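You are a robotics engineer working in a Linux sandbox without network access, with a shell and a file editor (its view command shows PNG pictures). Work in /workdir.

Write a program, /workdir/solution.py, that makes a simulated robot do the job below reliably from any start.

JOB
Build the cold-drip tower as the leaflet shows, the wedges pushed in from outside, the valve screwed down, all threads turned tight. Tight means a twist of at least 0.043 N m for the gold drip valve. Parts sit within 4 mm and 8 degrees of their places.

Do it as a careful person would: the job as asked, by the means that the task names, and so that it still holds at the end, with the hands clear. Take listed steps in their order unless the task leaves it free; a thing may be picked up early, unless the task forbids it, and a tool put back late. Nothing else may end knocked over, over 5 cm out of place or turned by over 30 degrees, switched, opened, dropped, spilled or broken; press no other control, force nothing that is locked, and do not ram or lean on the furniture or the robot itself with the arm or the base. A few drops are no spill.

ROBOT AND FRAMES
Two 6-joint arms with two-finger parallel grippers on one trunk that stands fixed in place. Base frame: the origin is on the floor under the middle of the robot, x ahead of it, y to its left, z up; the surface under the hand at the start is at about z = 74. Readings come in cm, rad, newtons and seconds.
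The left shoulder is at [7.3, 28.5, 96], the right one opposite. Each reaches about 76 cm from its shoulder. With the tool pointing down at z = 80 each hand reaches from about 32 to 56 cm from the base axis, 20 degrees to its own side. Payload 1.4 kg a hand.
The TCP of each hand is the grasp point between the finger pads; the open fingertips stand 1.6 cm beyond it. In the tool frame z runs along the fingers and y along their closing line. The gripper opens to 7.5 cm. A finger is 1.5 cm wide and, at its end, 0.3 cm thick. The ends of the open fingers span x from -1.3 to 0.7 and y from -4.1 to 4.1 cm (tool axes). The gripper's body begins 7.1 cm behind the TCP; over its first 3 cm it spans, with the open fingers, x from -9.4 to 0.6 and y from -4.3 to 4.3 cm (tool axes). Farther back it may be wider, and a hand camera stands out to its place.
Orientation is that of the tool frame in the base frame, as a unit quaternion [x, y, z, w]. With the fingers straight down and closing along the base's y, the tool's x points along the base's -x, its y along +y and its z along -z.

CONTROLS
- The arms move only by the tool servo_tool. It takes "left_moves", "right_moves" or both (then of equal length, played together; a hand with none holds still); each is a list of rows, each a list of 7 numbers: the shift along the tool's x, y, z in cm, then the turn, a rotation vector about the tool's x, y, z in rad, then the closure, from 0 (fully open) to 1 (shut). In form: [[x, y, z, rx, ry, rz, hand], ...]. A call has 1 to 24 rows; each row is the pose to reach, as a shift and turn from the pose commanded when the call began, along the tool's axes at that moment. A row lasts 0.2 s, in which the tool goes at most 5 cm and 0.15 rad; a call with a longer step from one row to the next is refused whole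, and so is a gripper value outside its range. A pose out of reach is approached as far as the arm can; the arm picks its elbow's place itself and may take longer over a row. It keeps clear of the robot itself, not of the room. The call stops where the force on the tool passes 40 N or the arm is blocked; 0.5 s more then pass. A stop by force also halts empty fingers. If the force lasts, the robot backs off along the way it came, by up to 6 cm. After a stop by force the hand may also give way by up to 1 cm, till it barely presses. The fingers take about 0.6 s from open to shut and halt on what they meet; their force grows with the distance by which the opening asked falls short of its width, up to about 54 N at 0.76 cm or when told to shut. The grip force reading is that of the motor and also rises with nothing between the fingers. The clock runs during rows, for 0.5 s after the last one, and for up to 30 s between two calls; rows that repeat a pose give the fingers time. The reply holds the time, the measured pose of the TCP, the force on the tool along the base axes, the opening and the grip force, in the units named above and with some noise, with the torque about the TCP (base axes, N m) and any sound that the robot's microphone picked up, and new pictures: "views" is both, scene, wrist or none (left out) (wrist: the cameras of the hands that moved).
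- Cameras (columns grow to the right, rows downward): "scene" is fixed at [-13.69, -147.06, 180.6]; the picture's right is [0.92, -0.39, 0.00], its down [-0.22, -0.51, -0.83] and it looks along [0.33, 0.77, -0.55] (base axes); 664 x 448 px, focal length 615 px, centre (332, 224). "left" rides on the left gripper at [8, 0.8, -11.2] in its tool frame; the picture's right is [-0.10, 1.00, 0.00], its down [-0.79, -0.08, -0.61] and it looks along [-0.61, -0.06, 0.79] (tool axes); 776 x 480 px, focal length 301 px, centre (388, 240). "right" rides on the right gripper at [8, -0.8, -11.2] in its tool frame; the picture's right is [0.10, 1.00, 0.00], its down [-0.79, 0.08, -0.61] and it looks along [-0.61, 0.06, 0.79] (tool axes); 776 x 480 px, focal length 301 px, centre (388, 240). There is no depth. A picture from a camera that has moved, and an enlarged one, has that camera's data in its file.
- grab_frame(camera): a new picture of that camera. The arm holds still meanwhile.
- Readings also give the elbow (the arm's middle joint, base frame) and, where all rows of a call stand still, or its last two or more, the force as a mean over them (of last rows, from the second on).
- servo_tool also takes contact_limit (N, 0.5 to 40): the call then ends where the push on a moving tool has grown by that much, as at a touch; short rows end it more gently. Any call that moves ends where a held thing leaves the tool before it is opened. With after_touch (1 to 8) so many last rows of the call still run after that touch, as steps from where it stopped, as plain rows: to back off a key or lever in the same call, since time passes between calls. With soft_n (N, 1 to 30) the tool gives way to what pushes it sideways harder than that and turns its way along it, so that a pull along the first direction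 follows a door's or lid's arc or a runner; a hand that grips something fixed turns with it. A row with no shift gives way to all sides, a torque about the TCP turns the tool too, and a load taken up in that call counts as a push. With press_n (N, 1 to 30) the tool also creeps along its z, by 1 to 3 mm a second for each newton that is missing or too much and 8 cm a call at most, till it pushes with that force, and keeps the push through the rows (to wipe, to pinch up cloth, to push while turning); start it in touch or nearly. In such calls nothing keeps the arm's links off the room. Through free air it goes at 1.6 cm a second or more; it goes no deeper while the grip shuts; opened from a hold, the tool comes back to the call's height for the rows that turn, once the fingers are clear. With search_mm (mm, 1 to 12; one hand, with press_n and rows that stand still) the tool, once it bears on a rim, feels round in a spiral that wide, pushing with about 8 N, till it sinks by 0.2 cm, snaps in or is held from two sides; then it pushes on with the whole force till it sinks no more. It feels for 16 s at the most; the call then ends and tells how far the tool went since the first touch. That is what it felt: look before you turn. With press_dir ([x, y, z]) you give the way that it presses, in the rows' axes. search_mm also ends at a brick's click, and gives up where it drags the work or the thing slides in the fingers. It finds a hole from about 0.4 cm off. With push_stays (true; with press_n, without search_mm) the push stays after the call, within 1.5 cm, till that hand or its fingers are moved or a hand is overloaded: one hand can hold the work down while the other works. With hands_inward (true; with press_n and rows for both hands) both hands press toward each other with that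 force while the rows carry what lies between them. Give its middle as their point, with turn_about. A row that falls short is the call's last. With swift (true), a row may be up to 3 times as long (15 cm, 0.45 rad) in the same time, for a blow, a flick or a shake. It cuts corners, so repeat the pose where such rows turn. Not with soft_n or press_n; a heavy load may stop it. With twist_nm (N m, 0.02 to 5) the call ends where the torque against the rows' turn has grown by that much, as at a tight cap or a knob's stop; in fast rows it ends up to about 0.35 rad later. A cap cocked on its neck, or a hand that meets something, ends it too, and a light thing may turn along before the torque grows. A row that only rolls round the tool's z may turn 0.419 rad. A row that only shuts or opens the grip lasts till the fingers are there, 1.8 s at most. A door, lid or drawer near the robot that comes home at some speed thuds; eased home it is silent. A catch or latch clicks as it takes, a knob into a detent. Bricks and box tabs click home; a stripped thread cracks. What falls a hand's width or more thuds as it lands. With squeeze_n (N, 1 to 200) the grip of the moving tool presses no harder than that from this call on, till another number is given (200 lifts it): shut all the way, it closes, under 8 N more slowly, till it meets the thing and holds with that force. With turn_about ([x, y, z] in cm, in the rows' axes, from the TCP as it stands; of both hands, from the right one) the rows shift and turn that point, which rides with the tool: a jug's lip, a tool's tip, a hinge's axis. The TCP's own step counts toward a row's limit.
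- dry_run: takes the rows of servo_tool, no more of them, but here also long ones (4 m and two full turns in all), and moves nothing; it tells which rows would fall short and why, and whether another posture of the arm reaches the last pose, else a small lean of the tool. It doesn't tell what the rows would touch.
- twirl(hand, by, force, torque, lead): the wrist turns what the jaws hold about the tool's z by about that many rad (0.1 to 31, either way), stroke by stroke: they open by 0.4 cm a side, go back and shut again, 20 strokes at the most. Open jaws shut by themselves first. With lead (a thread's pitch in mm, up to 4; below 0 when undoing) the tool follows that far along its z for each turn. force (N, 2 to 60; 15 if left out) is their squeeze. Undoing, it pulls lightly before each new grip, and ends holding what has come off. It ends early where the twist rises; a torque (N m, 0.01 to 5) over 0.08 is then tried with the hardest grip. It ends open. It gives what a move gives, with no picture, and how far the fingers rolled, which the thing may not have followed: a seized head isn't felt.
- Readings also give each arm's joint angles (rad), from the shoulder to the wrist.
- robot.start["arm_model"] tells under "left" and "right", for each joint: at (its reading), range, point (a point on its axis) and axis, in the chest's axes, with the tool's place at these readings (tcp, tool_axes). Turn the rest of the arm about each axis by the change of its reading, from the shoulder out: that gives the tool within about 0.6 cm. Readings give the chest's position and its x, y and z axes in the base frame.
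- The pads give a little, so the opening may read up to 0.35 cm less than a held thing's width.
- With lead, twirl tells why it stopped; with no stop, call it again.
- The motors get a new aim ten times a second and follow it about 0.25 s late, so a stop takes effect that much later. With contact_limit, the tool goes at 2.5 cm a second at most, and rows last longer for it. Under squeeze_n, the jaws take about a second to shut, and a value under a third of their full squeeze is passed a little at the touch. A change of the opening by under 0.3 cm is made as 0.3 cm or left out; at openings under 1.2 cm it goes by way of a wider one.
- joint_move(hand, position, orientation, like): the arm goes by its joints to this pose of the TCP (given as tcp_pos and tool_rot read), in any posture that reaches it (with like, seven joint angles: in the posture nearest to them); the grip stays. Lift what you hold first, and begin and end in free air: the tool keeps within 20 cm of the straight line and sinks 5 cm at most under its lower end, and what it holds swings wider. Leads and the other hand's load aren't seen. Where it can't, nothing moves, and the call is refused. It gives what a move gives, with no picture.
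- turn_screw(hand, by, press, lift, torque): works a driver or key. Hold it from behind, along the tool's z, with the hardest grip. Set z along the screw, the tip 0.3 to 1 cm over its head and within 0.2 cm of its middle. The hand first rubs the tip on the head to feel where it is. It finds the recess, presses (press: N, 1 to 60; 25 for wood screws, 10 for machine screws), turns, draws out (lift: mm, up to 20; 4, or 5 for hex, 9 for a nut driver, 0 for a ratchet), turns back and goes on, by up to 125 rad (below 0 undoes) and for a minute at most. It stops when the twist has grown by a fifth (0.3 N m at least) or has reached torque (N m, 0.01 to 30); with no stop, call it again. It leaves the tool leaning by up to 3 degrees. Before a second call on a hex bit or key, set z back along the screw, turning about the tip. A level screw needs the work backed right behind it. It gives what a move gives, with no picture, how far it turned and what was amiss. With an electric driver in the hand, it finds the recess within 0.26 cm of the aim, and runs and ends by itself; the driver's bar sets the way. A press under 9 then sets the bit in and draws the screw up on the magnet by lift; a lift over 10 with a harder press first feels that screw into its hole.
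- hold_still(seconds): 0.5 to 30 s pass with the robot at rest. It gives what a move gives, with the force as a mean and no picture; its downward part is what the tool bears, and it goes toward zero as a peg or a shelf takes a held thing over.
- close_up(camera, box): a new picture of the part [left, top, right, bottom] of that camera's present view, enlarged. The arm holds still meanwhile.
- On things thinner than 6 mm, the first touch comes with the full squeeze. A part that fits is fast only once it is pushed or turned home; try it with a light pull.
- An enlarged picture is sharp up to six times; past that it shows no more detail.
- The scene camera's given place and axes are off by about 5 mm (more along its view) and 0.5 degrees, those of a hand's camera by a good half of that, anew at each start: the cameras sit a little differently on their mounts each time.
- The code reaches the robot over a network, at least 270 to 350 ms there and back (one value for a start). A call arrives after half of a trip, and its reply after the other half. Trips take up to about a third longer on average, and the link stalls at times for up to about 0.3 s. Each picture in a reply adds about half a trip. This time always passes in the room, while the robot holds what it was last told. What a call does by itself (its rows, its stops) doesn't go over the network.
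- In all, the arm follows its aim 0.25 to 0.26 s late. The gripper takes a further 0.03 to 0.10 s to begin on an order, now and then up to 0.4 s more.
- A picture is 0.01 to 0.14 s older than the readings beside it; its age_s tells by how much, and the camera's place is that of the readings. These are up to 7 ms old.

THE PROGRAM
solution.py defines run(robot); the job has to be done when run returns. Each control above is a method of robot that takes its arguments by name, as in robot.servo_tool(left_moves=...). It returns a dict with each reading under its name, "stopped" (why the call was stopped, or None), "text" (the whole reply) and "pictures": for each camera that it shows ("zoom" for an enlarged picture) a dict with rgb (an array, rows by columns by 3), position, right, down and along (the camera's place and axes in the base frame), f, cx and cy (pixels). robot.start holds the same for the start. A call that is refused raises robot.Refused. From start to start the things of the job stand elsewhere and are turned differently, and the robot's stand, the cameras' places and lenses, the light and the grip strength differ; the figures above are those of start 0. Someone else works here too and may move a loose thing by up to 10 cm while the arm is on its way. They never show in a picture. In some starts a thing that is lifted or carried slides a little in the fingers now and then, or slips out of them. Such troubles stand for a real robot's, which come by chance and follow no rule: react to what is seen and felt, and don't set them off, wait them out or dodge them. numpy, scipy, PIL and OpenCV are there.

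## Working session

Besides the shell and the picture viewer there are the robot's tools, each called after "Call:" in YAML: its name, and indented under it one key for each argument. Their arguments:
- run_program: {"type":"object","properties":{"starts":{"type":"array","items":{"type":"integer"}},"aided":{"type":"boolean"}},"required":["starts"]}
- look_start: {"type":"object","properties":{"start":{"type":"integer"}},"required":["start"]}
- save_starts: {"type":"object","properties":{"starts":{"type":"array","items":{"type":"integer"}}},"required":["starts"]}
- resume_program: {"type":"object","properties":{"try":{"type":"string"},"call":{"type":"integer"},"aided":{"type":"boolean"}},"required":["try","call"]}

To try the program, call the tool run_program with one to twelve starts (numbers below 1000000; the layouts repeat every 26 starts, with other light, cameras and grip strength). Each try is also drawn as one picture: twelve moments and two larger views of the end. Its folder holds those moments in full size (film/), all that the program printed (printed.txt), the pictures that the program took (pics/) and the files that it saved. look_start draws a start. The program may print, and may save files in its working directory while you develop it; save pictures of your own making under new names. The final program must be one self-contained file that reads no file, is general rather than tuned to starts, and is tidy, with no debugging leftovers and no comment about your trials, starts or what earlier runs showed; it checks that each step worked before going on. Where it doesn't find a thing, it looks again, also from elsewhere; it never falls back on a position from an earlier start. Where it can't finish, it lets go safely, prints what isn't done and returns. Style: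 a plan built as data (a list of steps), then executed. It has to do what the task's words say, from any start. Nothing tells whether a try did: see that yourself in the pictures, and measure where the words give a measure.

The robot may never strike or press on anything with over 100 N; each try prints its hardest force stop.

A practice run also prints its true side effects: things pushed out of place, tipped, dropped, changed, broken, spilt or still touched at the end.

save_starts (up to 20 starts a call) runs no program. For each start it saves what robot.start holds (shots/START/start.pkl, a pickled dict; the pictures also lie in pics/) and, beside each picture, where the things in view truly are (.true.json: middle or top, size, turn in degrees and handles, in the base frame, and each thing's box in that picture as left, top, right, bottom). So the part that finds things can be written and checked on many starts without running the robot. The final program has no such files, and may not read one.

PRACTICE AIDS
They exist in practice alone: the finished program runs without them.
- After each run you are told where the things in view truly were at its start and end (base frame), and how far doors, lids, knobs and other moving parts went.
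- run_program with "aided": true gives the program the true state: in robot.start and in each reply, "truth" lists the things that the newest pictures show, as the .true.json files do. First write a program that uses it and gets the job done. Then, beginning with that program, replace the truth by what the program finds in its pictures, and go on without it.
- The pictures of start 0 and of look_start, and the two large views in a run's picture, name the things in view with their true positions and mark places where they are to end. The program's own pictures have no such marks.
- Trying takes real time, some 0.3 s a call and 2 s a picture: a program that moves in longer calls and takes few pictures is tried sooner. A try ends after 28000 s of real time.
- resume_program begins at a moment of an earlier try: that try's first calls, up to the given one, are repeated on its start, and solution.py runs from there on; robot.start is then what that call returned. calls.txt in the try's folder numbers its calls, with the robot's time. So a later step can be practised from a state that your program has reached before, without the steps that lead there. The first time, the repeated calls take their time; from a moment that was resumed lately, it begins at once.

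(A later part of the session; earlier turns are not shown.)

View /workdir/tmp/lay.png

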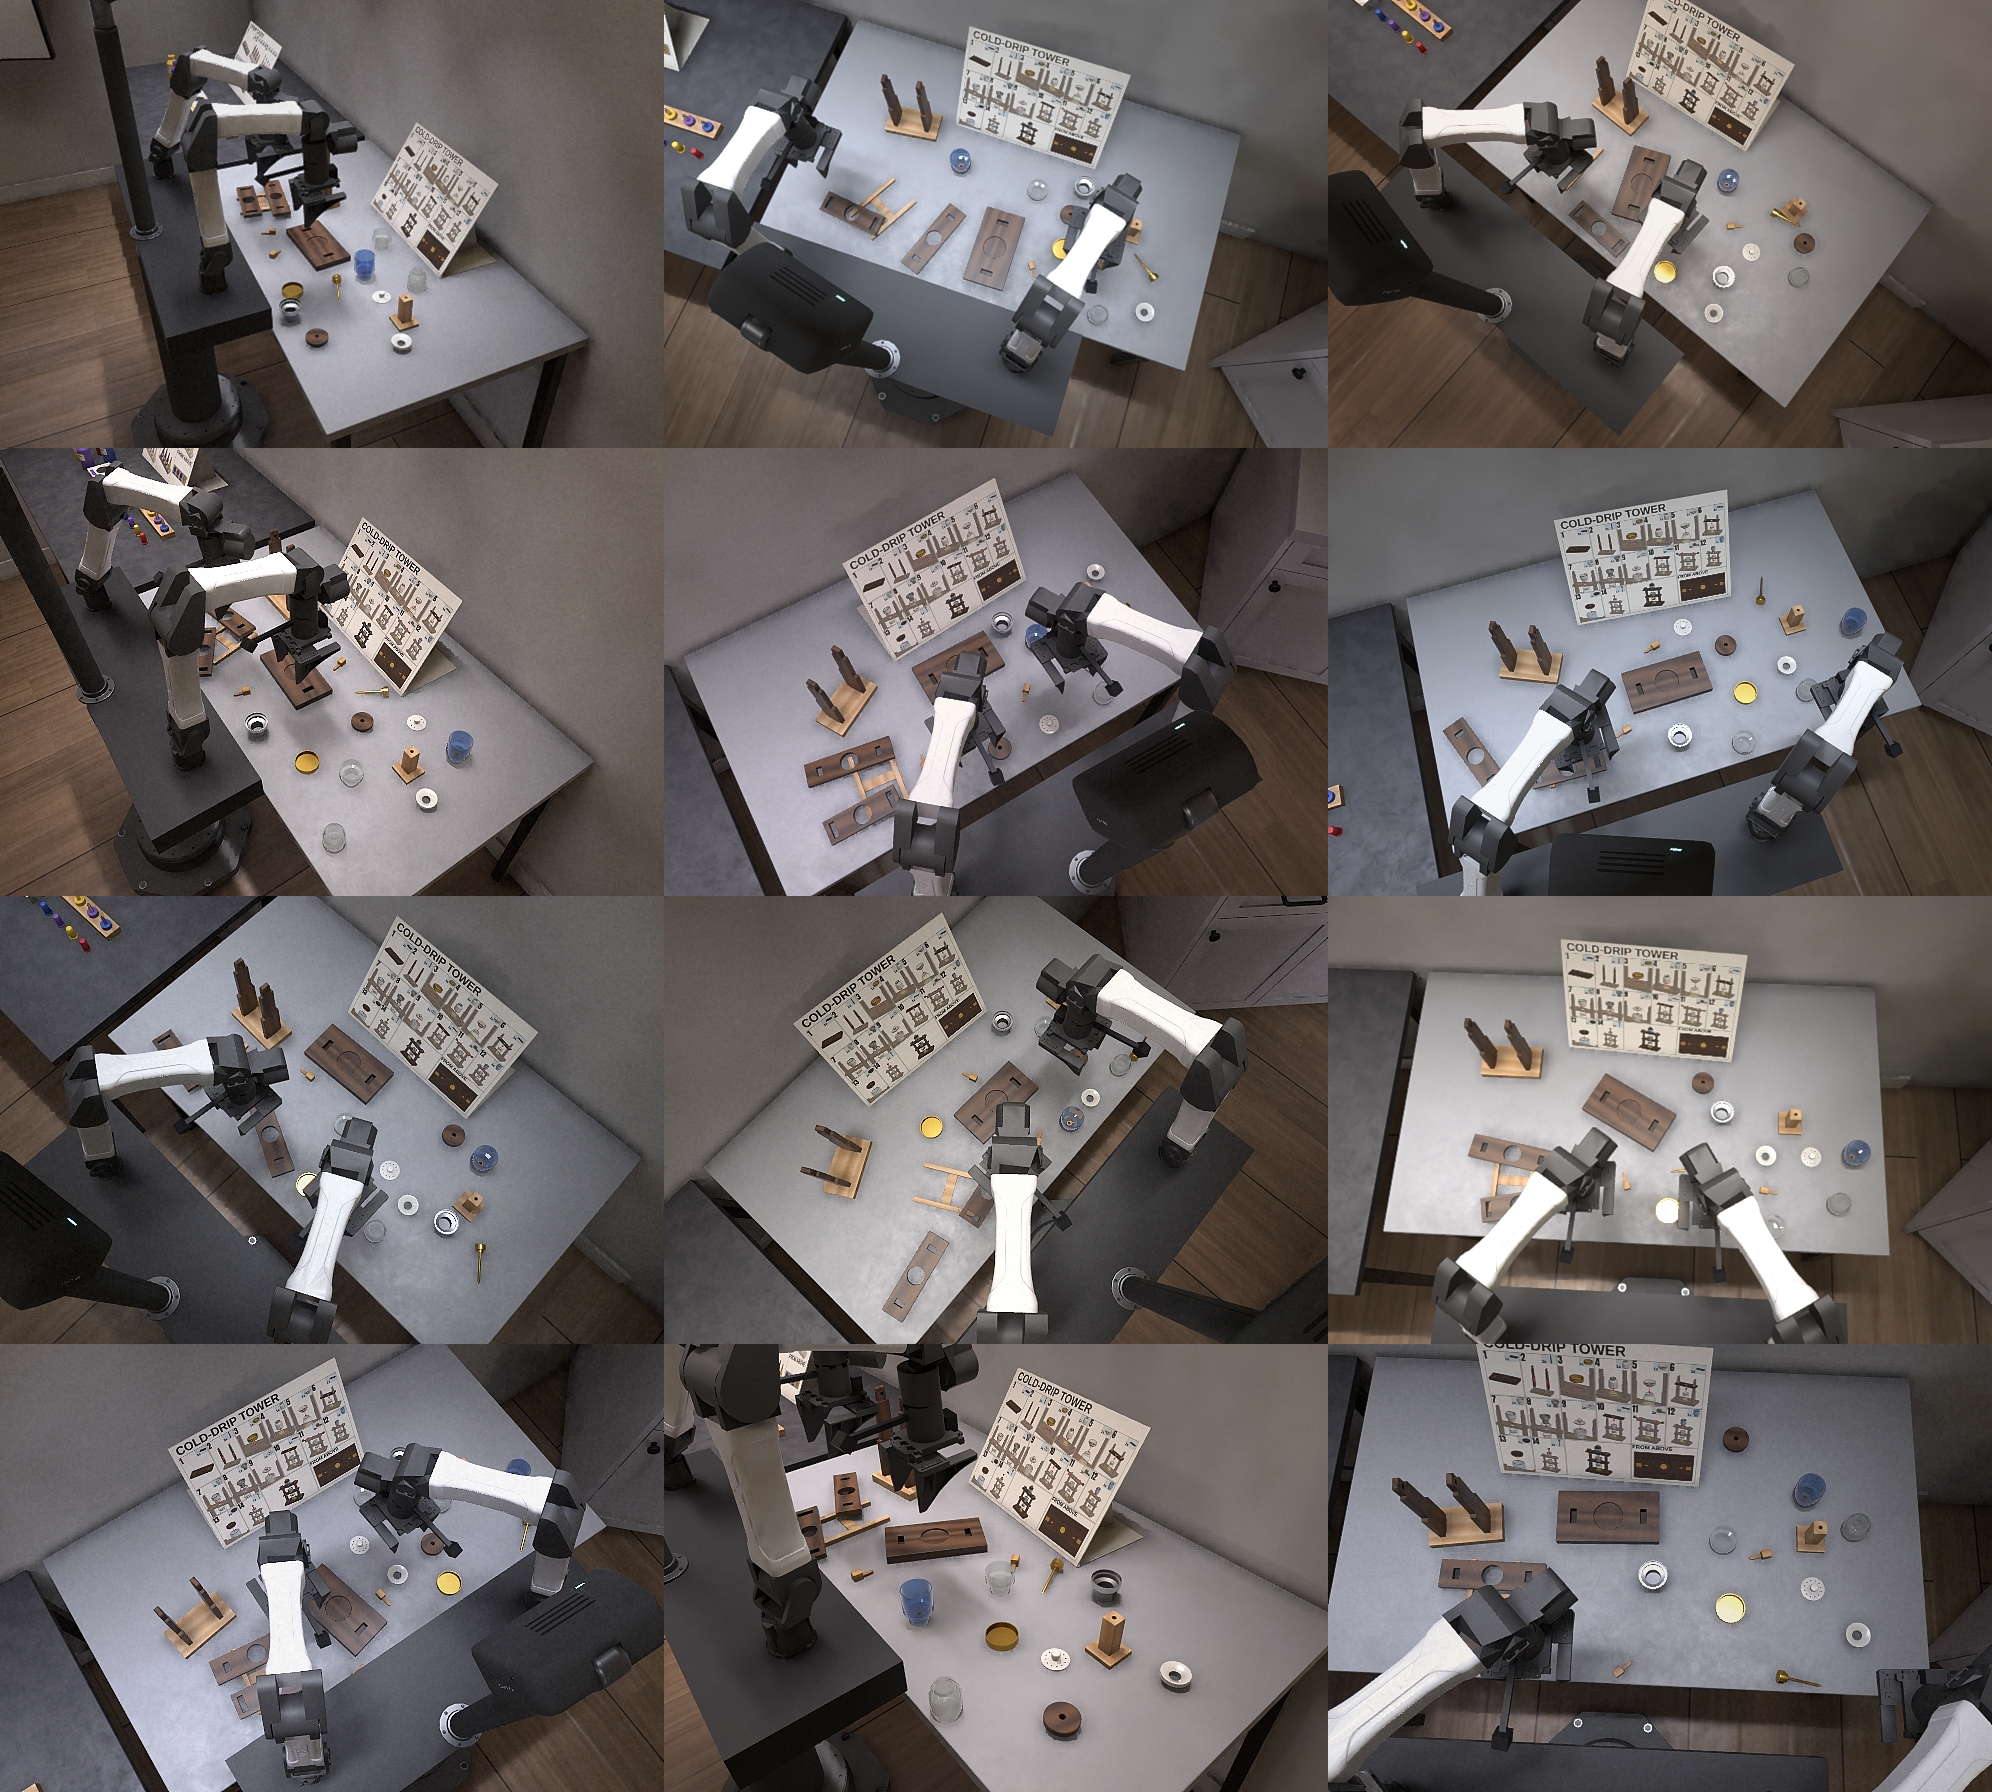

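```bash
cd /workdir; cat > solution.py <<'E'
import numpy as np
from PIL import Image
def run(robot):
    def mosaic(name,x0,y0,nx,ny):
        w,h=110,74
        W=Image.new('RGB',(664*nx,448*ny))
        for j in range(ny):
            for i in range(nx):
                r=robot.close_up(camera='scene',box=[x0+w*i,y0+h*j,x0+w*(i+1),y0+h*(j+1)])
                W.paste(Image.fromarray(r['pictures']['zoom']['rgb']),(664*i,448*j))
        W.save(name)
    mosaic('leaf.png',150,0,2,2)
    mosaic('parts.png',300,75,3,4)
    mosaic('wood.png',50,110,3,2)
E
```

```text
(no output)
```

Call:
run_program:
  starts: [11]

```text
start 11: the program ran to its end; ended at 13 s after 22 calls; force stops 0; side effects: none; picture: runs/004_start11/film.png
truly, at the start (base frame, cm): walnut tower base middle [61.3, -2.2, 75.0], turned -88.0 degrees; walnut upright middle [57.6, 31.3, 86.3], turned -82.0 degrees; bamboo wedge middle [30.7, -7.1, 74.9], turned 131.0 degrees; walnut upright middle [58.8, 22.4, 86.3], turned -82.0 degrees; bamboo wedge middle [54.5, -33.7, 74.9], turned -75.0 degrees; short walnut shelf middle [34.1, 18.6, 75.6], turned -115.0 degrees; long walnut shelf middle [47.6, 20.0, 75.8], turned -90.0 degrees; gold drip dish middle [43.3, -27.7, 74.7], turned -107.0 degrees; small glass carafe middle [60.9, -52.8, 77.1], turned -131.0 degrees; white carafe collar middle [39.0, -52.6, 74.9], turned 70.0 degrees; short brewing glass middle [56.5, -25.8, 76.6], turned -138.0 degrees; steel tea basket middle [48.6, -12.1, 76.3], turned -150.0 degrees; white drip spreader middle [48.2, -44.3, 75.0], turned 13.0 degrees; tall blue water glass middle [67.3, -42.7, 77.7], turned 46.0 degrees; round walnut lid middle [80.0, -28.3, 74.8], turned -97.0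 degrees; gold drip valve middle [29.7, -41.3, 74.8], turned -148.0 degrees
truly, at the end (base frame, cm): walnut tower base middle [61.3, -2.2, 75.0], turned -88.0 degrees; walnut upright middle [57.6, 31.3, 86.3], turned -82.0 degrees; bamboo wedge middle [30.7, -7.1, 74.9], turned 131.0 degrees; walnut upright middle [58.8, 22.4, 86.3], turned -82.0 degrees; bamboo wedge middle [54.5, -33.7, 74.9], turned -75.0 degrees; short walnut shelf middle [34.1, 18.6, 75.6], turned -115.0 degrees; long walnut shelf middle [47.6, 20.0, 75.8], turned -90.0 degrees; gold drip dish middle [43.3, -27.7, 74.7], turned -107.0 degrees; small glass carafe middle [60.9, -52.8, 77.1], turned -131.0 degrees; white carafe collar middle [39.0, -52.6, 74.9], turned 70.0 degrees; short brewing glass middle [56.5, -25.8, 76.6], turned -138.0 degrees; steel tea basket middle [48.6, -12.1, 76.3], turned -150.0 degrees; white drip spreader middle [48.2, -44.3, 75.0], turned 13.0 degrees; tall blue water glass middle [67.3, -42.7, 77.7], turned 46.0 degrees; round walnut lid middle [80.0, -28.3, 74.8], turned -97.0 degrees; gold drip valve middle [29.7, -41.3, 74.8], turned -148.0 degrees
```

View /workdir/runs/004_start11/leaf.png

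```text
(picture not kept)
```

View /workdir/runs/004_start11/parts.png

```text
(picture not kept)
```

View /workdir/runs/004_start11/wood.png

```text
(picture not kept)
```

```bash
cd /workdir; mkdir -p src exp
cat > exp/kin0.py <<'E'
import numpy as np, pickle, time
from scipy.spatial.transform import Rotation as Rot
def skew(v): return np.array([[0,-v[2],v[1]],[v[2],0,-v[0]],[-v[1],v[0],0.]])
def rotv(v):
    a=np.linalg.norm(v)
    if a<1e-12: return np.eye(3)
    K=skew(np.asarray(v)/a); return np.eye(3)+np.sin(a)*K+(1-np.cos(a))*K@K
def logr(R): return Rot.from_matrix(R).as_rotvec()
def pose(R,p):
    T=np.eye(4);T[:3,:3]=R;T[:3,3]=p;return T
def inv(T): return pose(T[:3,:3].T,-T[:3,:3].T@T[:3,3])
IDX=[0,1,3,4,5,6]
class Kin:
    def __init__(s,m):
        s.q0=np.array(m['at'])[IDX]; s.lim=np.array(m['range'])[IDX]
        s.pt=np.array(m['point'])[IDX]+[0,0,96]; a=np.array(m['axis'])[IDX]; s.ax=a/np.linalg.norm(a,axis=1)[:,None]
        s.T0=pose(Rot.from_matrix(np.array(m['tool_axes']).T).as_matrix(),np.array(m['tcp'])+[0,0,96])
    def fk(s,q,jac=False):
        T=np.eye(4);A=[];P=[]
        for i in range(6):
            A.append(T[:3,:3]@s.ax[i]);P.append(T[:3,:3]@s.pt[i]+T[:3,3])
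            R=rotv(s.ax[i]*(q[i]-s.q0[i])); T=T@pose(R,s.pt[i]-R@s.pt[i])
        T=T@s.T0
        if not jac: return T
        A=np.array(A);P=np.array(P)
        return T,np.vstack([np.cross(A,T[:3,3]-P).T,A.T]),A,P
    def ik(s,G,q):
        q=np.array(q,float)
        for it in range(60):
            T,J,_,_=s.fk(q,True)
            e=np.r_[G[:3,3]-T[:3,3],20*logr(G[:3,:3]@T[:3,:3].T)]
            if np.linalg.norm(e)<1e-4: return q
            J[3:]*=20
            d=np.linalg.solve(J.T@J+0.05*np.eye(6),J.T@e); d*=min(1,.4/np.abs(d).max())
            q=np.clip(q+d,s.lim[:,0],s.lim[:,1])
        return None
def toolR(az,tilt,roll=0):
    D=np.array([[-1,0,0],[0,1,0],[0,0,-1.]])
    return rotv([0,0,az])@rotv([0,-tilt,0])@D@rotv([0,0,roll])
def readT(r,h): return pose(Rot.from_quat(r[h+'_tool_rot']).as_matrix(),r[h+'_tcp_pos'])
def readq(r,h): return np.array(r[h+'_joint angles'])[IDX]
class Hand:
    def __init__(s,robot,h,log):
        s.robot=robot;s.h=h;s.k=Kin(robot.start['arm_model'][h]);s.r=robot.start;s.C=readT(s.r,h);s.g=0.;s.log=log;s.qc=readq(s.r,h)
    def rows(s,Ts,g=None,**kw):
        if g is not None: s.g=g
        rows=[]
        for T in Ts:
            D=inv(s.C)@T; rows.append([float(x) for x in np.r_[D[:3,3],logr(D[:3,:3]),s.g]])
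        t=time.time()
        s.r=s.robot.servo_tool(**{s.h+'_moves':rows},**kw); s.C=Ts[-1]
        qc=s.k.ik(s.C,s.qc)
        if qc is not None: s.qc=qc
        s.log.append(dict(h=s.h,C=s.C.copy(),qc=s.qc.copy(),n=len(rows),wall=time.time()-t,r={k:v for k,v in s.r.items()}))
        return s.r
    def line(s,G,step=2.5,rstep=.12,hold=1,g=None,**kw):
        w=logr(G[:3,:3]@s.C[:3,:3].T);d=G[:3,3]-s.C[:3,3]
        n=max(1,int(np.ceil(max(np.linalg.norm(d)/step,np.linalg.norm(w)/rstep))))
        Ts=[pose(rotv(w*i/n)@s.C[:3,:3],s.C[:3,3]+d*i/n) for i in range(1,n+1)]+[G]*hold
        while len(Ts)>24: s.rows(Ts[:20],g); Ts=Ts[20:]
        return s.rows(Ts,g,**kw)
    def jmove(s,q,hold=1,**kw):
        n=1
        while True:
            Ts=[s.k.fk(s.qc+(q-s.qc)*i/n) for i in range(n+1)]
            if all(np.linalg.norm(b[:3,3]-a[:3,3])<4 and np.linalg.norm(logr(a[:3,:3].T@b[:3,:3]))<.14 for a,b in zip(Ts,Ts[1:])): break
            n+=1
        Ts=Ts[1:]+[Ts[-1]]*hold
        while len(Ts)>24: s.rows(Ts[:20]); Ts=Ts[20:]
        return s.rows(Ts,**kw)
E
cat > exp/e1.py <<'E'
def run(robot):
    import os
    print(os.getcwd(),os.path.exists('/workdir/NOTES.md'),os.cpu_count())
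    log=[];H=Hand(robot,'right',log)
    np.set_printoptions(precision=4,suppress=True,linewidth=200)
    def show(tag):
        r=H.r;q=readq(r,'right');T=readT(r,'right')
        print(tag,'t',r['time'],'wall %.2f'%log[-1]['wall'],'dq',(q-H.qc)*1000//1,'dp',(T[:3,3]-H.C[:3,3]).round(2),'fk',(H.k.fk(q)[:3,3]-T[:3,3]).round(2),'F',r['right_force'],r['right_torque'],r['stopped'])
    H.rows([H.C]*3);show('still');print(H.r['text'])
    H.line(pose(toolR(0,.3),[42,-30,92]));show('go')
    H.rows([H.C]*5);show('still')
    q0=H.qc.copy()
    for j in range(6):
        for d in [.05,.04,.03,.02,.01,0,-.02,-.05,-.045,-.04,0]:
            q=q0.copy();q[j]+=d
            H.jmove(q);show(f'j{j} {d}')
    print(robot.dry_run(right_moves=[[0,0,0,0,0,0,0],[-40,0,0,0,0,0,0]]))
    pickle.dump(log,open('log.pkl','wb'))
E
cat exp/kin0.py exp/e1.py > solution.py
```

```text
(no output)
```

Call:
run_program:
  starts: [11]

```text
start 11: the program ran to its end; ended at 88 s after 70 calls; force stops 0; side effects: none; picture: runs/005_start11/film.png
truly, at the start (base frame, cm): walnut tower base middle [61.3, -2.2, 75.0], turned -88.0 degrees; walnut upright middle [57.6, 31.3, 86.3], turned -82.0 degrees; bamboo wedge middle [30.7, -7.1, 74.9], turned 131.0 degrees; walnut upright middle [58.8, 22.4, 86.3], turned -82.0 degrees; bamboo wedge middle [54.5, -33.7, 74.9], turned -75.0 degrees; short walnut shelf middle [34.1, 18.6, 75.6], turned -115.0 degrees; long walnut shelf middle [47.6, 20.0, 75.8], turned -90.0 degrees; gold drip dish middle [43.3, -27.7, 74.7], turned -107.0 degrees; small glass carafe middle [60.9, -52.8, 77.1], turned -131.0 degrees; white carafe collar middle [39.0, -52.6, 74.9], turned 70.0 degrees; short brewing glass middle [56.5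, -25.8, 76.6], turned -138.0 degrees; steel tea basket middle [48.6, -12.1, 76.3], turned -150.0 degrees; white drip spreader middle [48.2, -44.3, 75.0], turned 13.0 degrees; tall blue water glass middle [67.3, -42.7, 77.7], turned 46.0 degrees; round walnut lid middle [80.0, -28.3, 74.8], turned -97.0 degrees; gold drip valve middle [29.7, -41.3, 74.8], turned -148.0 degrees
truly, at the end (base frame, cm): walnut tower base middle [61.3, -2.2, 75.0], turned -88.0 degrees; walnut upright middle [57.6, 31.3, 86.3], turned -82.0 degrees; bamboo wedge middle [30.7, -7.1, 74.9], turned 131.0 degrees; walnut upright middle [58.8, 22.4, 86.3], turned -82.0 degrees; bamboo wedge middle [54.5, -33.7, 74.9], turned -75.0 degrees; short walnut shelf middle [34.1, 18.6, 75.6], turned -115.0 degrees; long walnut shelf middle [47.6, 20.0, 75.8], turned -90.0 degrees; gold drip dish middle [43.3, -27.7, 74.7], turned -107.0 degrees; small glass carafe middle [60.9, -52.8, 77.1], turned -131.0 degrees; white carafe collar middle [39.0, -52.6, 74.9], turned 70.0 degrees; short brewing glass middle [56.5, -25.8, 76.6], turned -138.0 degrees; steel tea basket middle [48.6, -12.1, 76.3], turned -150.0 degrees; white drip spreader middle [48.2, -44.3, 75.0], turned 13.0 degrees; tall blue water glass middle [67.3, -42.7, 77.7], turned 46.0 degrees; round walnut lid middle [80.0, -28.3, 74.8], turned -97.0 degrees; gold drip valve middle [29.7, -41.3, 74.8], turned -148.0 degrees
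0.8, 0.5, 1.2] [-0.09, -0.1, 0.03] None
j4 -0.045 t 71.7 wall 0.66 dq [ -2. -11. -13. -13.  10.  -6.] dp [ 0.7  -0.26  0.67] fk [ 0.   -0.    0.05] F [-0.4, -1.1, 1.0] [-0.08, -0.08, 0.0] None
j4 -0.04 t 72.9 wall 0.63 dq [ -2. -11. -13. -13.   5.  -6.] dp [ 0.69 -0.19  0.68] fk [0.   0.01 0.05] F [-0.4, -0.9, 1.3] [-0.1, -0.09, 0.01] None
j4 0 t 74.1 wall 0.89 dq [ -2. -11. -12. -13. -11.  -6.] dp [0.71 0.09 0.69] fk [-0.04 -0.    0.01] F [1.5, -0.8, 2.8] [0.06, -0.08, 0.07] None
j5 0.05 t 75.3 wall 0.63 dq [ -2. -11. -12. -13.  -7. -14.] dp [ 0.69 -0.04  0.7 ] fk [-0.03  0.03  0.01] F [0.2, -0.2, 1.5] [0.03, -0.05, 0.06] None
j5 0.04 t 76.5 wall 0.66 dq [ -2. -11. -12. -13.  -7.  -3.] dp [0.7  0.01 0.7 ] fk [-0.03  0.02  0.01] F [2.0, -0.6, 3.0] [0.05, -0.06, 0.08] None
j5 0.03 t 77.8 wall 0.64 dq [ -2. -11. -12. -13.  -7.   6.] dp [0.7  0.06 0.7 ] fk [-0.03  0.02  0.01] F [1.4, -1.2, 3.0] [0.04, -0.08, -0.05] None
j5 0.02 t 79.0 wall 0.66 dq [ -2. -11. -12. -13.  -7.  12.] dp [0.7  0.09 0.7 ] fk [-0.03  0.01  0.  ] F [1.5, -0.4, 1.8] [0.07, -0.07, -0.08] None
j5 0.01 t 80.3 wall 0.78 dq [ -2. -11. -12. -13.  -5.  17.] dp [0.71 0.08 0.68] fk [-0.04  0.01  0.02] F [2.4, -0.5, 2.2] [0.08, -0.06, -0.06] None
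j5 0 t 81.5 wall 0.57 dq [ -2. -11. -12. -13.  -5.  11.] dp [0.68 0.05 0.68] fk [-0.01  0.01  0.02] F [2.4, -0.3, 2.2] [0.05, -0.07, -0.07] None
j5 -0.02 t 82.9 wall 0.62 dq [ -2. -11. -12. -13.  -5.  16.] dp [0.7  0.05 0.69] fk [-0.03  0.04  0.01] F [2.1, -0.3, 1.9] [0.05, -0.06, -0.05] None
j5 -0.05 t 84.1 wall 0.57 dq [ -2. -11. -12. -13.  -5.  11.] dp [0.69 0.04 0.69] fk [-0.03  0.02  0.01] F [1.7, -0.6, 2.6] [0.07, -0.07, -0.07] None
j5 -0.045 t 85.3 wall 0.79 dq [ -2. -11. -12. -13.  -5.   6.] dp [0.7  0.01 0.69] fk [-0.03  0.03  0.01] F [1.3, -0.8, 1.5] [0.05, -0.07, -0.03] None
j5 -0.04 t 86.6 wall 0.60 dq [ -2. -11. -12. -13.  -4.   1.] dp [ 0.7  -0.01  0.69] fk [-0.03  0.02  0.01] F [1.8, -1.6, 2.9] [0.03, -0.07, 0.02] None
j5 0 t 87.8 wall 0.59 dq [ -2. -11. -12. -13.  -5. -15.] dp [ 0.7  -0.06  0.71] fk [-0.03  0.01 -0.01] F [0.7, -0.5, 0.8] [0.03, -0.08, 0.12] None
{'stopped': None, 'text': 'right hand would fall short: row 2 (row 2: joint 4 at its end (1 is at the shoulder); short by 25.1 cm and 0.0 rad; no clear posture reaches the last pose from here)', 'right hand would fall short': 'row 2 (row 2: joint 4 at its end (1 is at the shoulder); short by 25.1 cm and 0.0 rad; no clear posture reaches the last pose from here)', 'pictures': {}}
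```

```bash
cd /workdir; cut -c1-150 runs/005_start11/printed.txt | head -78
```

```text
/workdir/runs/005_start11 True 2
still t 1.3 wall 0.63 dq [ 1. -1.  0. -2.  1. -1.] dp [0.02 0.   0.  ] fk [ 0.02 -0.01  0.01] F [-0.4, -0.3, 0.3] [0.02, 0.02, -0.03] None
time: 1.3
left_tcp_pos: [26.91, 4.51, 99.04]
left_tool_rot: [0.009, 1.0, 0.002, 0.006]
left_force: [-0.1, 0.1, -0.2]
left_mean force: [0.14, 0.06, -0.17]
left_torque: [-0.02, 0.0, -0.03]
left_width: 7.5
left_finger_force: 0.0
left_joint angles: [0.796, 0.337, 0.0, 1.388, 1.412, 1.581, 0.778]
left_elbow: [13.51, 22.31, 120.9]
right_tcp_pos: [21.28, -51.39, 98.58]
right_tool_rot: [0.006, 1.0, -0.002, -0.004]
right_force: [-0.4, -0.3, 0.3]
right_mean force: [0.03, -0.1, -0.17]
right_torque: [0.02, 0.02, -0.03]
right_width: 7.5
right_finger_force: 0.1
right_joint angles: [-0.822, 0.073, 0.0, 1.728, 1.342, 1.581, -0.812]
right_elbow: [8.69, -32.9, 122.31]
right joints allow a turn about the tool's z of: [3.142, -1.222]
chest position: [0.01, 0.01, 96.01]
chest axes: [[1.0, 0.0, 0.0], [0.0, 1.0, 0.0], [0.0, 0.0, 1.0]]
go t 5.0 wall 1.71 dq [ -5. -18.  21.  16. -12. -13.] dp [-1.   -0.01 -0.13] fk [ 0.02 -0.02  0.07] F [-6.0, -0.5, -2.4] [0.06, 0.11, 0.07] None
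still t 6.8 wall 0.79 dq [ -5. -18.  21.  15. -12. -13.] dp [-0.96 -0.02 -0.13] fk [ 0.01 -0.01  0.07] F [-5.9, -1.2, -1.6] [0.04, 0.11, 0.11] None
j0 0.05 t 8.0 wall 0.78 dq [ -6. -16.  20.  15. -11. -13.] dp [-0.89 -0.14 -0.06] fk [-0.04  0.01 -0.04] F [-8.1, -2.6, -1.9] [0.03, 0.04, 0.07] None
j0 0.04 t 9.2 wall 0.59 dq [  2. -16.  20.  15.  -9. -11.] dp [-0.91  0.11 -0.07] fk [-0.03  0.03 -0.03] F [-7.2, -0.7, -0.8] [0.04, 0.07, 0.09] None
j0 0.03 t 10.4 wall 0.58 dq [  8. -16.  20.  15.  -9. -11.] dp [-0.9   0.37 -0.06] fk [-0.04 -0.01 -0.04] F [-7.1, -0.4, -0.9] [0.05, 0.1, 0.08] None
j0 0.02 t 11.6 wall 0.62 dq [ 11. -16.  20.  15.  -7. -10.] dp [-0.92  0.48 -0.08] fk [-0.02 -0.04 -0.02] F [-6.2, 0.3, -1.8] [0.07, 0.1, 0.06] None
j0 0.01 t 12.9 wall 0.62 dq [ 11. -16.  20.  15.  -7. -10.] dp [-0.91  0.45 -0.1 ] fk [-0.03  0.   -0.  ] F [-6.6, 0.8, -1.7] [0.04, 0.08, 0.06] None
j0 0 t 14.1 wall 0.76 dq [ 10. -16.  20.  15.  -7. -10.] dp [-0.9   0.45 -0.07] fk [-0.04 -0.02 -0.03] F [-6.8, 1.0, -2.1] [0.0, 0.09, -0.03] None
j0 -0.02 t 15.3 wall 0.54 dq [ 10. -16.  18.  15.  -5. -10.] dp [-0.88  0.42 -0.08] fk [ 0.02 -0.01  0.03] F [-6.5, 0.6, -1.7] [0.03, 0.07, 0.05] None
j0 -0.05 t 16.6 wall 0.58 dq [  8. -14.  18.  15.  -5.  -8.] dp [-0.88  0.4  -0.08] fk [ 0.01 -0.02 -0.03] F [-6.6, 1.6, -1.3] [0.03, 0.08, 0.03] None
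j0 -0.045 t 17.8 wall 0.57 dq [  5. -16.  18.  15.  -5.  -8.] dp [-0.88  0.24 -0.09] fk [0.02 0.03 0.04] F [-5.8, -0.1, -1.4] [0.05, 0.08, 0.03] None
j0 -0.04 t 19.0 wall 0.59 dq [  2. -16.  18.  15.  -5.  -8.] dp [-0.89  0.17 -0.09] fk [ 0.02 -0.01  0.04] F [-7.9, 0.1, -1.4] [0.0, 0.12, 0.06] None
j0 0 t 20.2 wall 0.78 dq [ -2. -16.  20.  15.  -5.  -8.] dp [-0.89 -0.04 -0.09] fk [-0.04  0.02 -0.01] F [-7.1, -1.5, -1.9] [0.05, 0.09, 0.08] None
j1 0.05 t 21.5 wall 0.61 dq [ -3. -19.  18.  13.  -5.  -8.] dp [-0.79 -0.02  0.09] fk [-0.02 -0.03  0.  ] F [-5.0, -1.0, 0.3] [0.02, 0.08, 0.04] None
j1 0.04 t 22.7 wall 0.60 dq [-2. -9. 18.  9. -5. -8.] dp [-0.74 -0.03 -0.22] fk [-0.02  0.01 -0.01] F [-2.8, -0.8, 0.3] [0.01, 0.07, 0.09] None
j1 0.03 t 23.9 wall 0.61 dq [-2.  1. 13.  9. -5. -8.] dp [-0.66 -0.04 -0.47] fk [0.   0.02 0.03] F [-3.3, -1.2, -2.0] [0.04, 0.03, 0.08] None
j1 0.02 t 25.1 wall 0.58 dq [-2. 10. 14.  8. -5. -8.] dp [-0.71 -0.04 -0.8 ] fk [-0.    0.02  0.03] F [-1.0, -0.4, -1.8] [0.04, 0.1, 0.1] None
j1 0.01 t 26.4 wall 0.80 dq [-2. 20. 14.  8. -5. -8.] dp [-0.76 -0.04 -1.13] fk [-0.    0.02  0.02] F [-1.4, -1.0, -2.9] [0.06, 0.06, 0.06] None
j1 0 t 27.6 wall 0.61 dq [-2. 28. 14.  8. -5. -8.] dp [-0.79 -0.03 -1.42] fk [0.   0.01 0.03] F [1.5, -0.2, -2.2] [0.05, 0.06, 0.05] None
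j1 -0.02 t 28.8 wall 0.61 dq [-2. 25. 14.  6. -5. -8.] dp [-0.73 -0.02 -1.33] fk [0.03 0.   0.03] F [0.7, -0.8, -3.1] [0.04, 0.07, 0.11] None
j1 -0.05 t 30.0 wall 0.62 dq [-2. 22. 16.  4. -5. -8.] dp [-0.69 -0.04 -1.29] fk [0.03 0.02 0.03] F [1.0, -0.3, -3.2] [0.0, 0.07, 0.07] None
j1 -0.045 t 31.2 wall 0.56 dq [-2. 17. 16.  4. -5. -8.] dp [-0.68 -0.04 -1.13] fk [0.03 0.02 0.04] F [0.1, -0.8, -2.7] [0.09, 0.11, 0.04] None
j1 -0.04 t 32.5 wall 0.75 dq [-2. 12. 16.  6. -5. -8.] dp [-0.66 -0.04 -0.96] fk [-0.02  0.02  0.03] F [-2.5, -0.2, -3.5] [0.06, 0.05, 0.07] None
j1 0 t 33.7 wall 0.60 dq [ -3. -19.  14.   6.  -5.  -8.] dp [-0.57 -0.05  0.16] fk [ 0.05 -0.    0.03] F [-4.5, -0.9, -0.2] [0.0, 0.1, 0.04] None
j2 0.05 t 34.9 wall 0.61 dq [ -3. -14. -16.   8.  -5.  -8.] dp [ 0.37 -0.03  0.83] fk [-0.05 -0.02 -0.02] F [1.5, -0.5, 3.5] [0.01, 0.11, 0.04] None
j2 0.04 t 36.1 wall 0.60 dq [ -3. -11.  -6.   8.  -5.  -8.] dp [ 0.06 -0.05  0.44] fk [-0.06 -0.    0.02] F [0.7, -1.1, 3.5] [-0.03, 0.08, 0.04] None
j2 0.03 t 37.4 wall 0.58 dq [ -2. -11.   2.   8.  -5.  -8.] dp [-0.24 -0.03  0.18] fk [-0.    0.01  0.06] F [-3.1, -0.9, 0.7] [0.03, 0.08, 0.06] None
j2 0.02 t 38.6 wall 0.81 dq [ -3. -11.  12.   8.  -5.  -8.] dp [-0.53 -0.03 -0.08] fk [-0.01 -0.02  0.05] F [-5.0, 0.1, -0.8] [0.06, 0.04, 0.06] None
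j2 0.01 t 39.8 wall 0.61 dq [ -2. -11.  17.   8.  -5.  -8.] dp [-0.66 -0.04 -0.17] fk [-0.03  0.02  0.  ] F [-7.3, -0.8, -1.7] [0.04, 0.01, 0.1] None
j2 0 t 41.0 wall 0.63 dq [ -2. -11.  20.   6.  -5.  -8.] dp [-0.74 -0.05 -0.26] fk [0.   0.03 0.02] F [-4.9, -1.0, -1.2] [0.07, 0.05, 0.05] None
j2 -0.02 t 42.4 wall 0.73 dq [ -2. -11.  17.   8.  -5.  -8.] dp [-0.68 -0.03 -0.2 ] fk [-0.01  0.01  0.02] F [-5.9, -1.8, -2.0] [0.08, 0.01, 0.07] Non
j2 -0.05 t 43.6 wall 0.81 dq [ -2. -11.  16.   6.  -5.  -8.] dp [-0.59 -0.03 -0.17] fk [-0.01  0.01  0.02] F [-6.7, -0.6, -2.1] [0.06, 0.01, 0.09] Non
j2 -0.045 t 44.8 wall 0.60 dq [ -2. -11.  11.   6.  -5.  -8.] dp [-0.46 -0.03 -0.03] fk [-0.    0.01  0.02] F [-2.9, -1.5, -0.3] [0.01, 0.1, 0.11] Non
j2 -0.04 t 46.0 wall 0.60 dq [-3. -9.  6.  8. -7. -8.] dp [-0.32 -0.04  0.11] fk [-0.05  0.02 -0.05] F [-4.8, -0.4, -1.5] [-0.01, 0.01, 0.01] None
j2 0 t 47.2 wall 0.60 dq [ -3. -11. -17.   6.  -5.  -8.] dp [ 0.35 -0.04  0.75] fk [ 0.   -0.02  0.03] F [1.8, -0.4, 3.0] [-0.03, 0.1, 0.07] None
j3 0.05 t 48.5 wall 0.62 dq [ -3. -11. -17. -16.  -5.  -8.] dp [ 0.89 -0.06  0.76] fk [0.   0.01 0.04] F [-0.2, -0.6, 2.6] [0.0, -0.1, 0.07] None
j3 0.04 t 49.7 wall 0.79 dq [ -2. -11. -17.  -5.  -5.  -8.] dp [ 0.62 -0.04  0.75] fk [-0.    0.02  0.04] F [-0.9, -0.6, 1.6] [0.01, -0.09, 0.1] None
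j3 0.03 t 50.9 wall 0.62 dq [ -2. -11. -17.   5.  -5.  -8.] dp [ 0.39 -0.04  0.73] fk [-0.01  0.02  0.04] F [-0.8, 0.3, 1.8] [0.03, 0.01, 0.06] None
j3 0.02 t 52.2 wall 0.61 dq [ -3. -11. -15.  12.  -5.  -8.] dp [ 0.18 -0.07  0.68] fk [-0.03  0.02  0.01] F [1.7, 0.2, 2.4] [0.01, 0.08, 0.01] None
j3 0.01 t 53.4 wall 0.60 dq [ -2. -11. -15.  13.  -5.  -6.] dp [ 0.15 -0.03  0.69] fk [-0.03  0.02  0.01] F [1.4, -2.1, 3.1] [0.05, 0.11, 0.07] None
j3 0 t 54.6 wall 0.58 dq [ -2. -11. -15.  15.  -5.  -6.] dp [ 0.11 -0.02  0.69] fk [-0.03  0.01  0.  ] F [1.9, -0.3, 2.9] [-0.03, 0.12, 0.01] None
j3 -0.02 t 55.8 wall 0.73 dq [ -2. -11. -15.  17.  -5.  -6.] dp [ 0.04 -0.03  0.66] fk [-0.01  0.02  0.03] F [0.8, -2.0, 2.9] [0.03, 0.09, 0.12] None
j3 -0.05 t 57.1 wall 0.60 dq [ -2. -11. -15.  24.  -5.  -6.] dp [-0.15 -0.03  0.63] fk [0.01 0.02 0.03] F [-1.0, -0.8, 1.4] [0.02, 0.12, 0.03] None
j3 -0.045 t 58.3 wall 0.60 dq [ -2. -11. -15.  18.  -5.  -6.] dp [ 0.04 -0.03  0.68] fk [-0.04  0.02  0.01] F [1.1, -0.8, 2.3] [0.04, 0.09, 0.06] None
j3 -0.04 t 59.5 wall 0.57 dq [ -2. -11. -15.  11.  -5.  -6.] dp [ 0.16 -0.03  0.69] fk [0.01 0.02 0.02] F [1.6, 0.2, 2.7] [0.07, 0.07, 0.03] None
j3 0 t 60.7 wall 0.58 dq [ -2. -11. -13. -15.  -5.  -6.] dp [ 0.75 -0.03  0.72] fk [-0.01  0.02  0.02] F [-2.1, -0.3, 0.8] [-0.02, -0.12, 0.0] None
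j4 0.05 t 61.9 wall 0.71 dq [ -3. -11. -12. -15. -15.  -6.] dp [0.73 0.11 0.69] fk [-0.01  0.01  0.01] F [0.9, -0.2, 2.2] [0.05, -0.06, 0.07] None
j4 0.04 t 63.1 wall 0.57 dq [ -3. -11. -12. -15.  -5.  -6.] dp [ 0.72 -0.05  0.7 ] fk [-0.01  0.01  0.01] F [1.2, -0.6, 2.1] [-0.03, -0.07, 0.0] None
j4 0.03 t 64.3 wall 0.58 dq [ -2. -11. -12. -15.   5.  -6.] dp [ 0.72 -0.18  0.7 ] fk [-0.01  0.    0.01] F [1.6, -0.6, 1.8] [-0.05, -0.07, 0.02] None
j4 0.02 t 65.6 wall 0.59 dq [ -3. -11. -12. -15.   9.  -6.] dp [ 0.71 -0.31  0.7 ] fk [0.   0.03 0.02] F [2.4, -0.8, 2.4] [-0.07, -0.08, 0.03] None
j4 0.01 t 66.8 wall 0.60 dq [ -2. -11. -12. -13.  12.  -6.] dp [ 0.71 -0.32  0.71] fk [-0.05  0.03 -0.  ] F [-0.2, -0.1, 1.8] [-0.05, -0.06, -0.05] No
j4 0 t 68.0 wall 0.84 dq [ -2. -11. -13. -13.  10.  -6.] dp [ 0.71 -0.27  0.68] fk [-0.01  0.01  0.05] F [0.3, -0.3, 0.7] [-0.06, -0.1, -0.03] None
j4 -0.02 t 69.2 wall 0.57 dq [ -2. -11. -13. -13.  16.  -6.] dp [ 0.69 -0.39  0.67] fk [0.01 0.03 0.06] F [0.5, -0.3, 0.8] [-0.07, -0.08, -0.01] None
j4 -0.05 t 70.5 wall 0.60 dq [ -2. -11. -13. -13.  15.  -6.] dp [ 0.7  -0.36  0.67] fk [0.   0.02 0.05] F [-0.8, 0.5, 1.2] [-0.09, -0.1, 0.03] None
```

```bash
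cd /workdir; cat > exp/e2.py <<'E'
def proj(p,X):
    d=np.asarray(X)-p['position']; z=d@p['along']
    return np.array([p['cx']+p['f']*(d@p['right'])/z,p['cy']+p['f']*(d@p['down'])/z]),z
def run(robot):
    log=[];R=Hand(robot,'right',log);L=Hand(robot,'left',log)
    T=robot.start['truth'];out=[]
    def zoom(H,X,rad,tag):
        t=time.time()
        p=H.r['pictures'][H.h];uv,z=proj(p,X);w=max(65,p['f']*rad/z*1.6+25);h=w*480/776
        r=robot.close_up(camera=H.h,box=[uv[0]-w,uv[1]-h,uv[0]+w,uv[1]+h])
        out.append(dict(tag=tag,h=H.h,r=r,r0={k:v for k,v in H.r.items() if k!='pictures'},pic=r['pictures']['zoom']));print(tag,time.time()-t,r['text'],list(r))
    def look(H,X,el,zt,daz=0):
        # camera sees X at elevation el, 12 degrees above its axis
        b=H.k.pt[0];az=np.arctan2(X[1]-b[1],X[0]-b[0])+daz
        tilt=np.radians(90-el-37.6+10)
        for dz in range(0,12):
            Rt=toolR(az,tilt);c=Rt@[8,0,-11.2];hz=zt+dz+c[2]-X[2]
            cam=X+[-np.cos(az)*hz/np.tan(np.radians(el)),-np.sin(az)*hz/np.tan(np.radians(el)),hz]
            G=pose(Rt,cam-c);q=H.k.ik(G,H.qc)
            if q is not None and np.hypot(*(cam-b)[:2])>14: break
        else: print('no pose',X,el);return False
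        up=H.C.copy()
        if up[2,3]<91: up[2,3]=91;H.line(up,hold=0)
        G2=G.copy();G2[2,3]=max(G[2,3],91);q2=H.k.ik(G2,q)
        if q2 is not None:H.jmove(q2,hold=0)
        H.jmove(q,views='wrist');out.append(dict(tag='wide',h=H.h,r0={k:v for k,v in H.r.items() if k!='pictures'},pic=H.r['pictures'][H.h]));return True
    for t in T:
        n=t['name'];X=np.array(t['centre'])
        if 'upright' in n or 'shelf' in n or X[1]>5: continue
        for el,zt in((55,88),(18,86)):
            if look(R,X,el,zt): zoom(R,X,max(t['size'])/2,n)
    pickle.dump((out,log,T),open('log.pkl','wb'))
E
cat exp/kin0.py exp/e2.py > solution.py
```

```text
(no output)
```

Call:
run_program:
  starts: [11]
  aided: true

```text
start 11: the program crashed; ended at 14 s after 11 calls; force stops 0; side effects: none; picture: runs/006_start11/film.png
truly, at the start (base frame, cm): walnut tower base middle [61.3, -2.2, 75.0], turned -88.0 degrees; walnut upright middle [57.6, 31.3, 86.3], turned -82.0 degrees; bamboo wedge middle [30.7, -7.1, 74.9], turned 131.0 degrees; walnut upright middle [58.8, 22.4, 86.3], turned -82.0 degrees; bamboo wedge middle [54.5, -33.7, 74.9], turned -75.0 degrees; short walnut shelf middle [34.1, 18.6, 75.6], turned -115.0 degrees; long walnut shelf middle [47.6, 20.0, 75.8], turned -90.0 degrees; gold drip dish middle [43.3, -27.7, 74.7], turned -107.0 degrees; small glass carafe middle [60.9, -52.8, 77.1], turned -131.0 degrees; white carafe collar middle [39.0, -52.6, 74.9], turned 70.0 degrees; short brewing glass middle [56.5, -25.8, 76.6], turned -138.0 degrees; steel tea basket middle [48.6, -12.1, 76.3], turned -150.0 degrees; white drip spreader middle [48.2, -44.3, 75.0], turned 13.0 degrees; tall blue water glass middle [67.3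, -42.7, 77.7], turned 46.0 degrees; round walnut lid middle [80.0, -28.3, 74.8], turned -97.0 degrees; gold drip valve middle [29.7, -41.3, 74.8], turned -148.0 degrees
truly, at the end (base frame, cm): walnut tower base middle [61.3, -2.2, 75.0], turned -88.0 degrees; walnut upright middle [57.6, 31.3, 86.3], turned -82.0 degrees; bamboo wedge middle [30.7, -7.1, 74.9], turned 131.0 degrees; walnut upright middle [58.8, 22.4, 86.3], turned -82.0 degrees; bamboo wedge middle [54.5, -33.7, 74.9], turned -75.0 degrees; short walnut shelf middle [34.1, 18.6, 75.6], turned -115.0 degrees; long walnut shelf middle [47.6, 20.0, 75.8], turned -90.0 degrees; gold drip dish middle [43.3, -27.7, 74.7], turned -107.0 degrees; small glass carafe middle [60.9, -52.8, 77.1], turned -131.0 degrees; white carafe collar middle [39.0, -52.6, 74.9], turned 70.0 degrees; short brewing glass middle [56.5, -25.8, 76.6], turned -138.0 degrees; steel tea basket middle [48.6, -12.1, 76.3], turned -150.0 degrees; white drip spreader middle [48.2, -44.3, 75.0], turned 13.0 degrees; tall blue water glass middle [67.3, -42.7, 77.7], turned 46.0 degrees; round walnut lid middle [80.0, -28.3, 74.8], turned -97.0 degrees; gold drip valve middle [29.7, -41.3, 74.8], turned -148.0 degrees
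no pose [61.3 -2.2 75. ] 55
walnut tower base 0.7883687019348145 2.71 times; it has an f, cx and cy of its own ['stopped', 'text', '2.71 times; it has an f, cx and cy of its own', 'truth', 'pictures']
bamboo wedge 0.7011289596557617 5.97 times; it has an f, cx and cy of its own ['stopped', 'text', '5.97 times; it has an f, cx and cy of its own', 'truth', 'pictures']
no pose [30.7 -7.1 74.9] 18
Traceback (most recent call last):
  File "solution.py", line 101, in run
    if look(R,X,el,zt): zoom(R,X,max(t['size'])/2,n)
                        ~~~~^^^^^^^^^^^^^^^^^^^^^^^^
  File "solution.py", line 80, in zoom
    r=robot.close_up(camera=H.h,box=[uv[0]-w,uv[1]-h,uv[0]+w,uv[1]+h])
Refused: -43.51001798167289 is not a number from 0 to 776
```

```bash
cd /workdir; cut -c1-150 runs/006_start11/printed.txt | head -30
```

```text
no pose [61.3 -2.2 75. ] 55
walnut tower base 0.7883687019348145 2.71 times; it has an f, cx and cy of its own ['stopped', 'text', '2.71 times; it has an f, cx and cy of its own'
bamboo wedge 0.7011289596557617 5.97 times; it has an f, cx and cy of its own ['stopped', 'text', '5.97 times; it has an f, cx and cy of its own', 'tr
no pose [30.7 -7.1 74.9] 18
Traceback (most recent call last):
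  File "solution.py", line 101, in run
    if look(R,X,el,zt): zoom(R,X,max(t['size'])/2,n)
                        ~~~~^^^^^^^^^^^^^^^^^^^^^^^^
  File "solution.py", line 80, in zoom
    r=robot.close_up(camera=H.h,box=[uv[0]-w,uv[1]-h,uv[0]+w,uv[1]+h])
Refused: -43.51001798167289 is not a number from 0 to 776
```

```bash
cd /workdir; cat > exp/e2.py <<'E'
def proj(p,X):
    d=np.asarray(X)-p['position']; z=d@p['along']
    return np.array([p['cx']+p['f']*(d@p['right'])/z,p['cy']+p['f']*(d@p['down'])/z]),z
def run(robot):
    log=[];R=Hand(robot,'right',log);L=Hand(robot,'left',log)
    T=robot.start['truth'];out=[]
    def zoom(H,X,rad,tag):
        p=H.r['pictures'][H.h];uv,z=proj(p,X);w=min(380,max(65,p['f']*rad/z*1.6+35));h=w*480/776
        uv=np.clip(uv,[w,h],[776-w,480-h])
        r=robot.close_up(camera=H.h,box=[float(x) for x in np.clip([uv[0]-w,uv[1]-h,uv[0]+w,uv[1]+h],0,[776,480]*2)])
        out.append(dict(tag=tag,h=H.h,r0={k:v for k,v in H.r.items() if k!='pictures'},pic=r['pictures']['zoom']))
    def look(H,X,el,zt,daz=0):
        b=H.k.pt[0];az=np.arctan2(X[1]-b[1],X[0]-b[0])+daz
        for dz,off in [(dz,off) for dz in range(0,12,2) for off in (10,20,0,-8)]:
            tilt=np.radians(90-el-37.6+off)
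            Rt=toolR(az,tilt);c=Rt@[8,0,-11.2];hz=zt+dz+c[2]-X[2]
            cam=X+[-np.cos(az)*hz/np.tan(np.radians(el)),-np.sin(az)*hz/np.tan(np.radians(el)),hz]
            G=pose(Rt,cam-c);q=H.k.ik(G,H.qc)
            if q is not None and (cam-b)[:2]@[np.cos(az),np.sin(az)]>10: break
        else: print('no pose',X,el);return False
        up=H.C.copy()
        if up[2,3]<91: up[2,3]=91;H.line(up,hold=0)
        G2=G.copy();G2[2,3]=max(G[2,3],91);q2=H.k.ik(G2,q)
        if q2 is not None:H.jmove(q2,hold=0)
        H.jmove(q,views='wrist');out.append(dict(tag='wide',h=H.h,r0={k:v for k,v in H.r.items() if k!='pictures'},pic=H.r['pictures'][H.h]));print(len(out),H.r['stopped']);return True
    for t in T:
        n=t['name'];X=np.array(t['centre'])
        if 'upright' in n or 'shelf' in n or X[1]>5: continue
        for els,zt in(((55,45,35),85),((18,24,30,36),83)):
          for el in els:
            if look(R,X,el,zt): zoom(R,X,max(t['size'])/2,n);break
    pickle.dump((out,log,T),open('log.pkl','wb'))
E
cat exp/kin0.py exp/e2.py > solution.py
```

```text
(no output)
```

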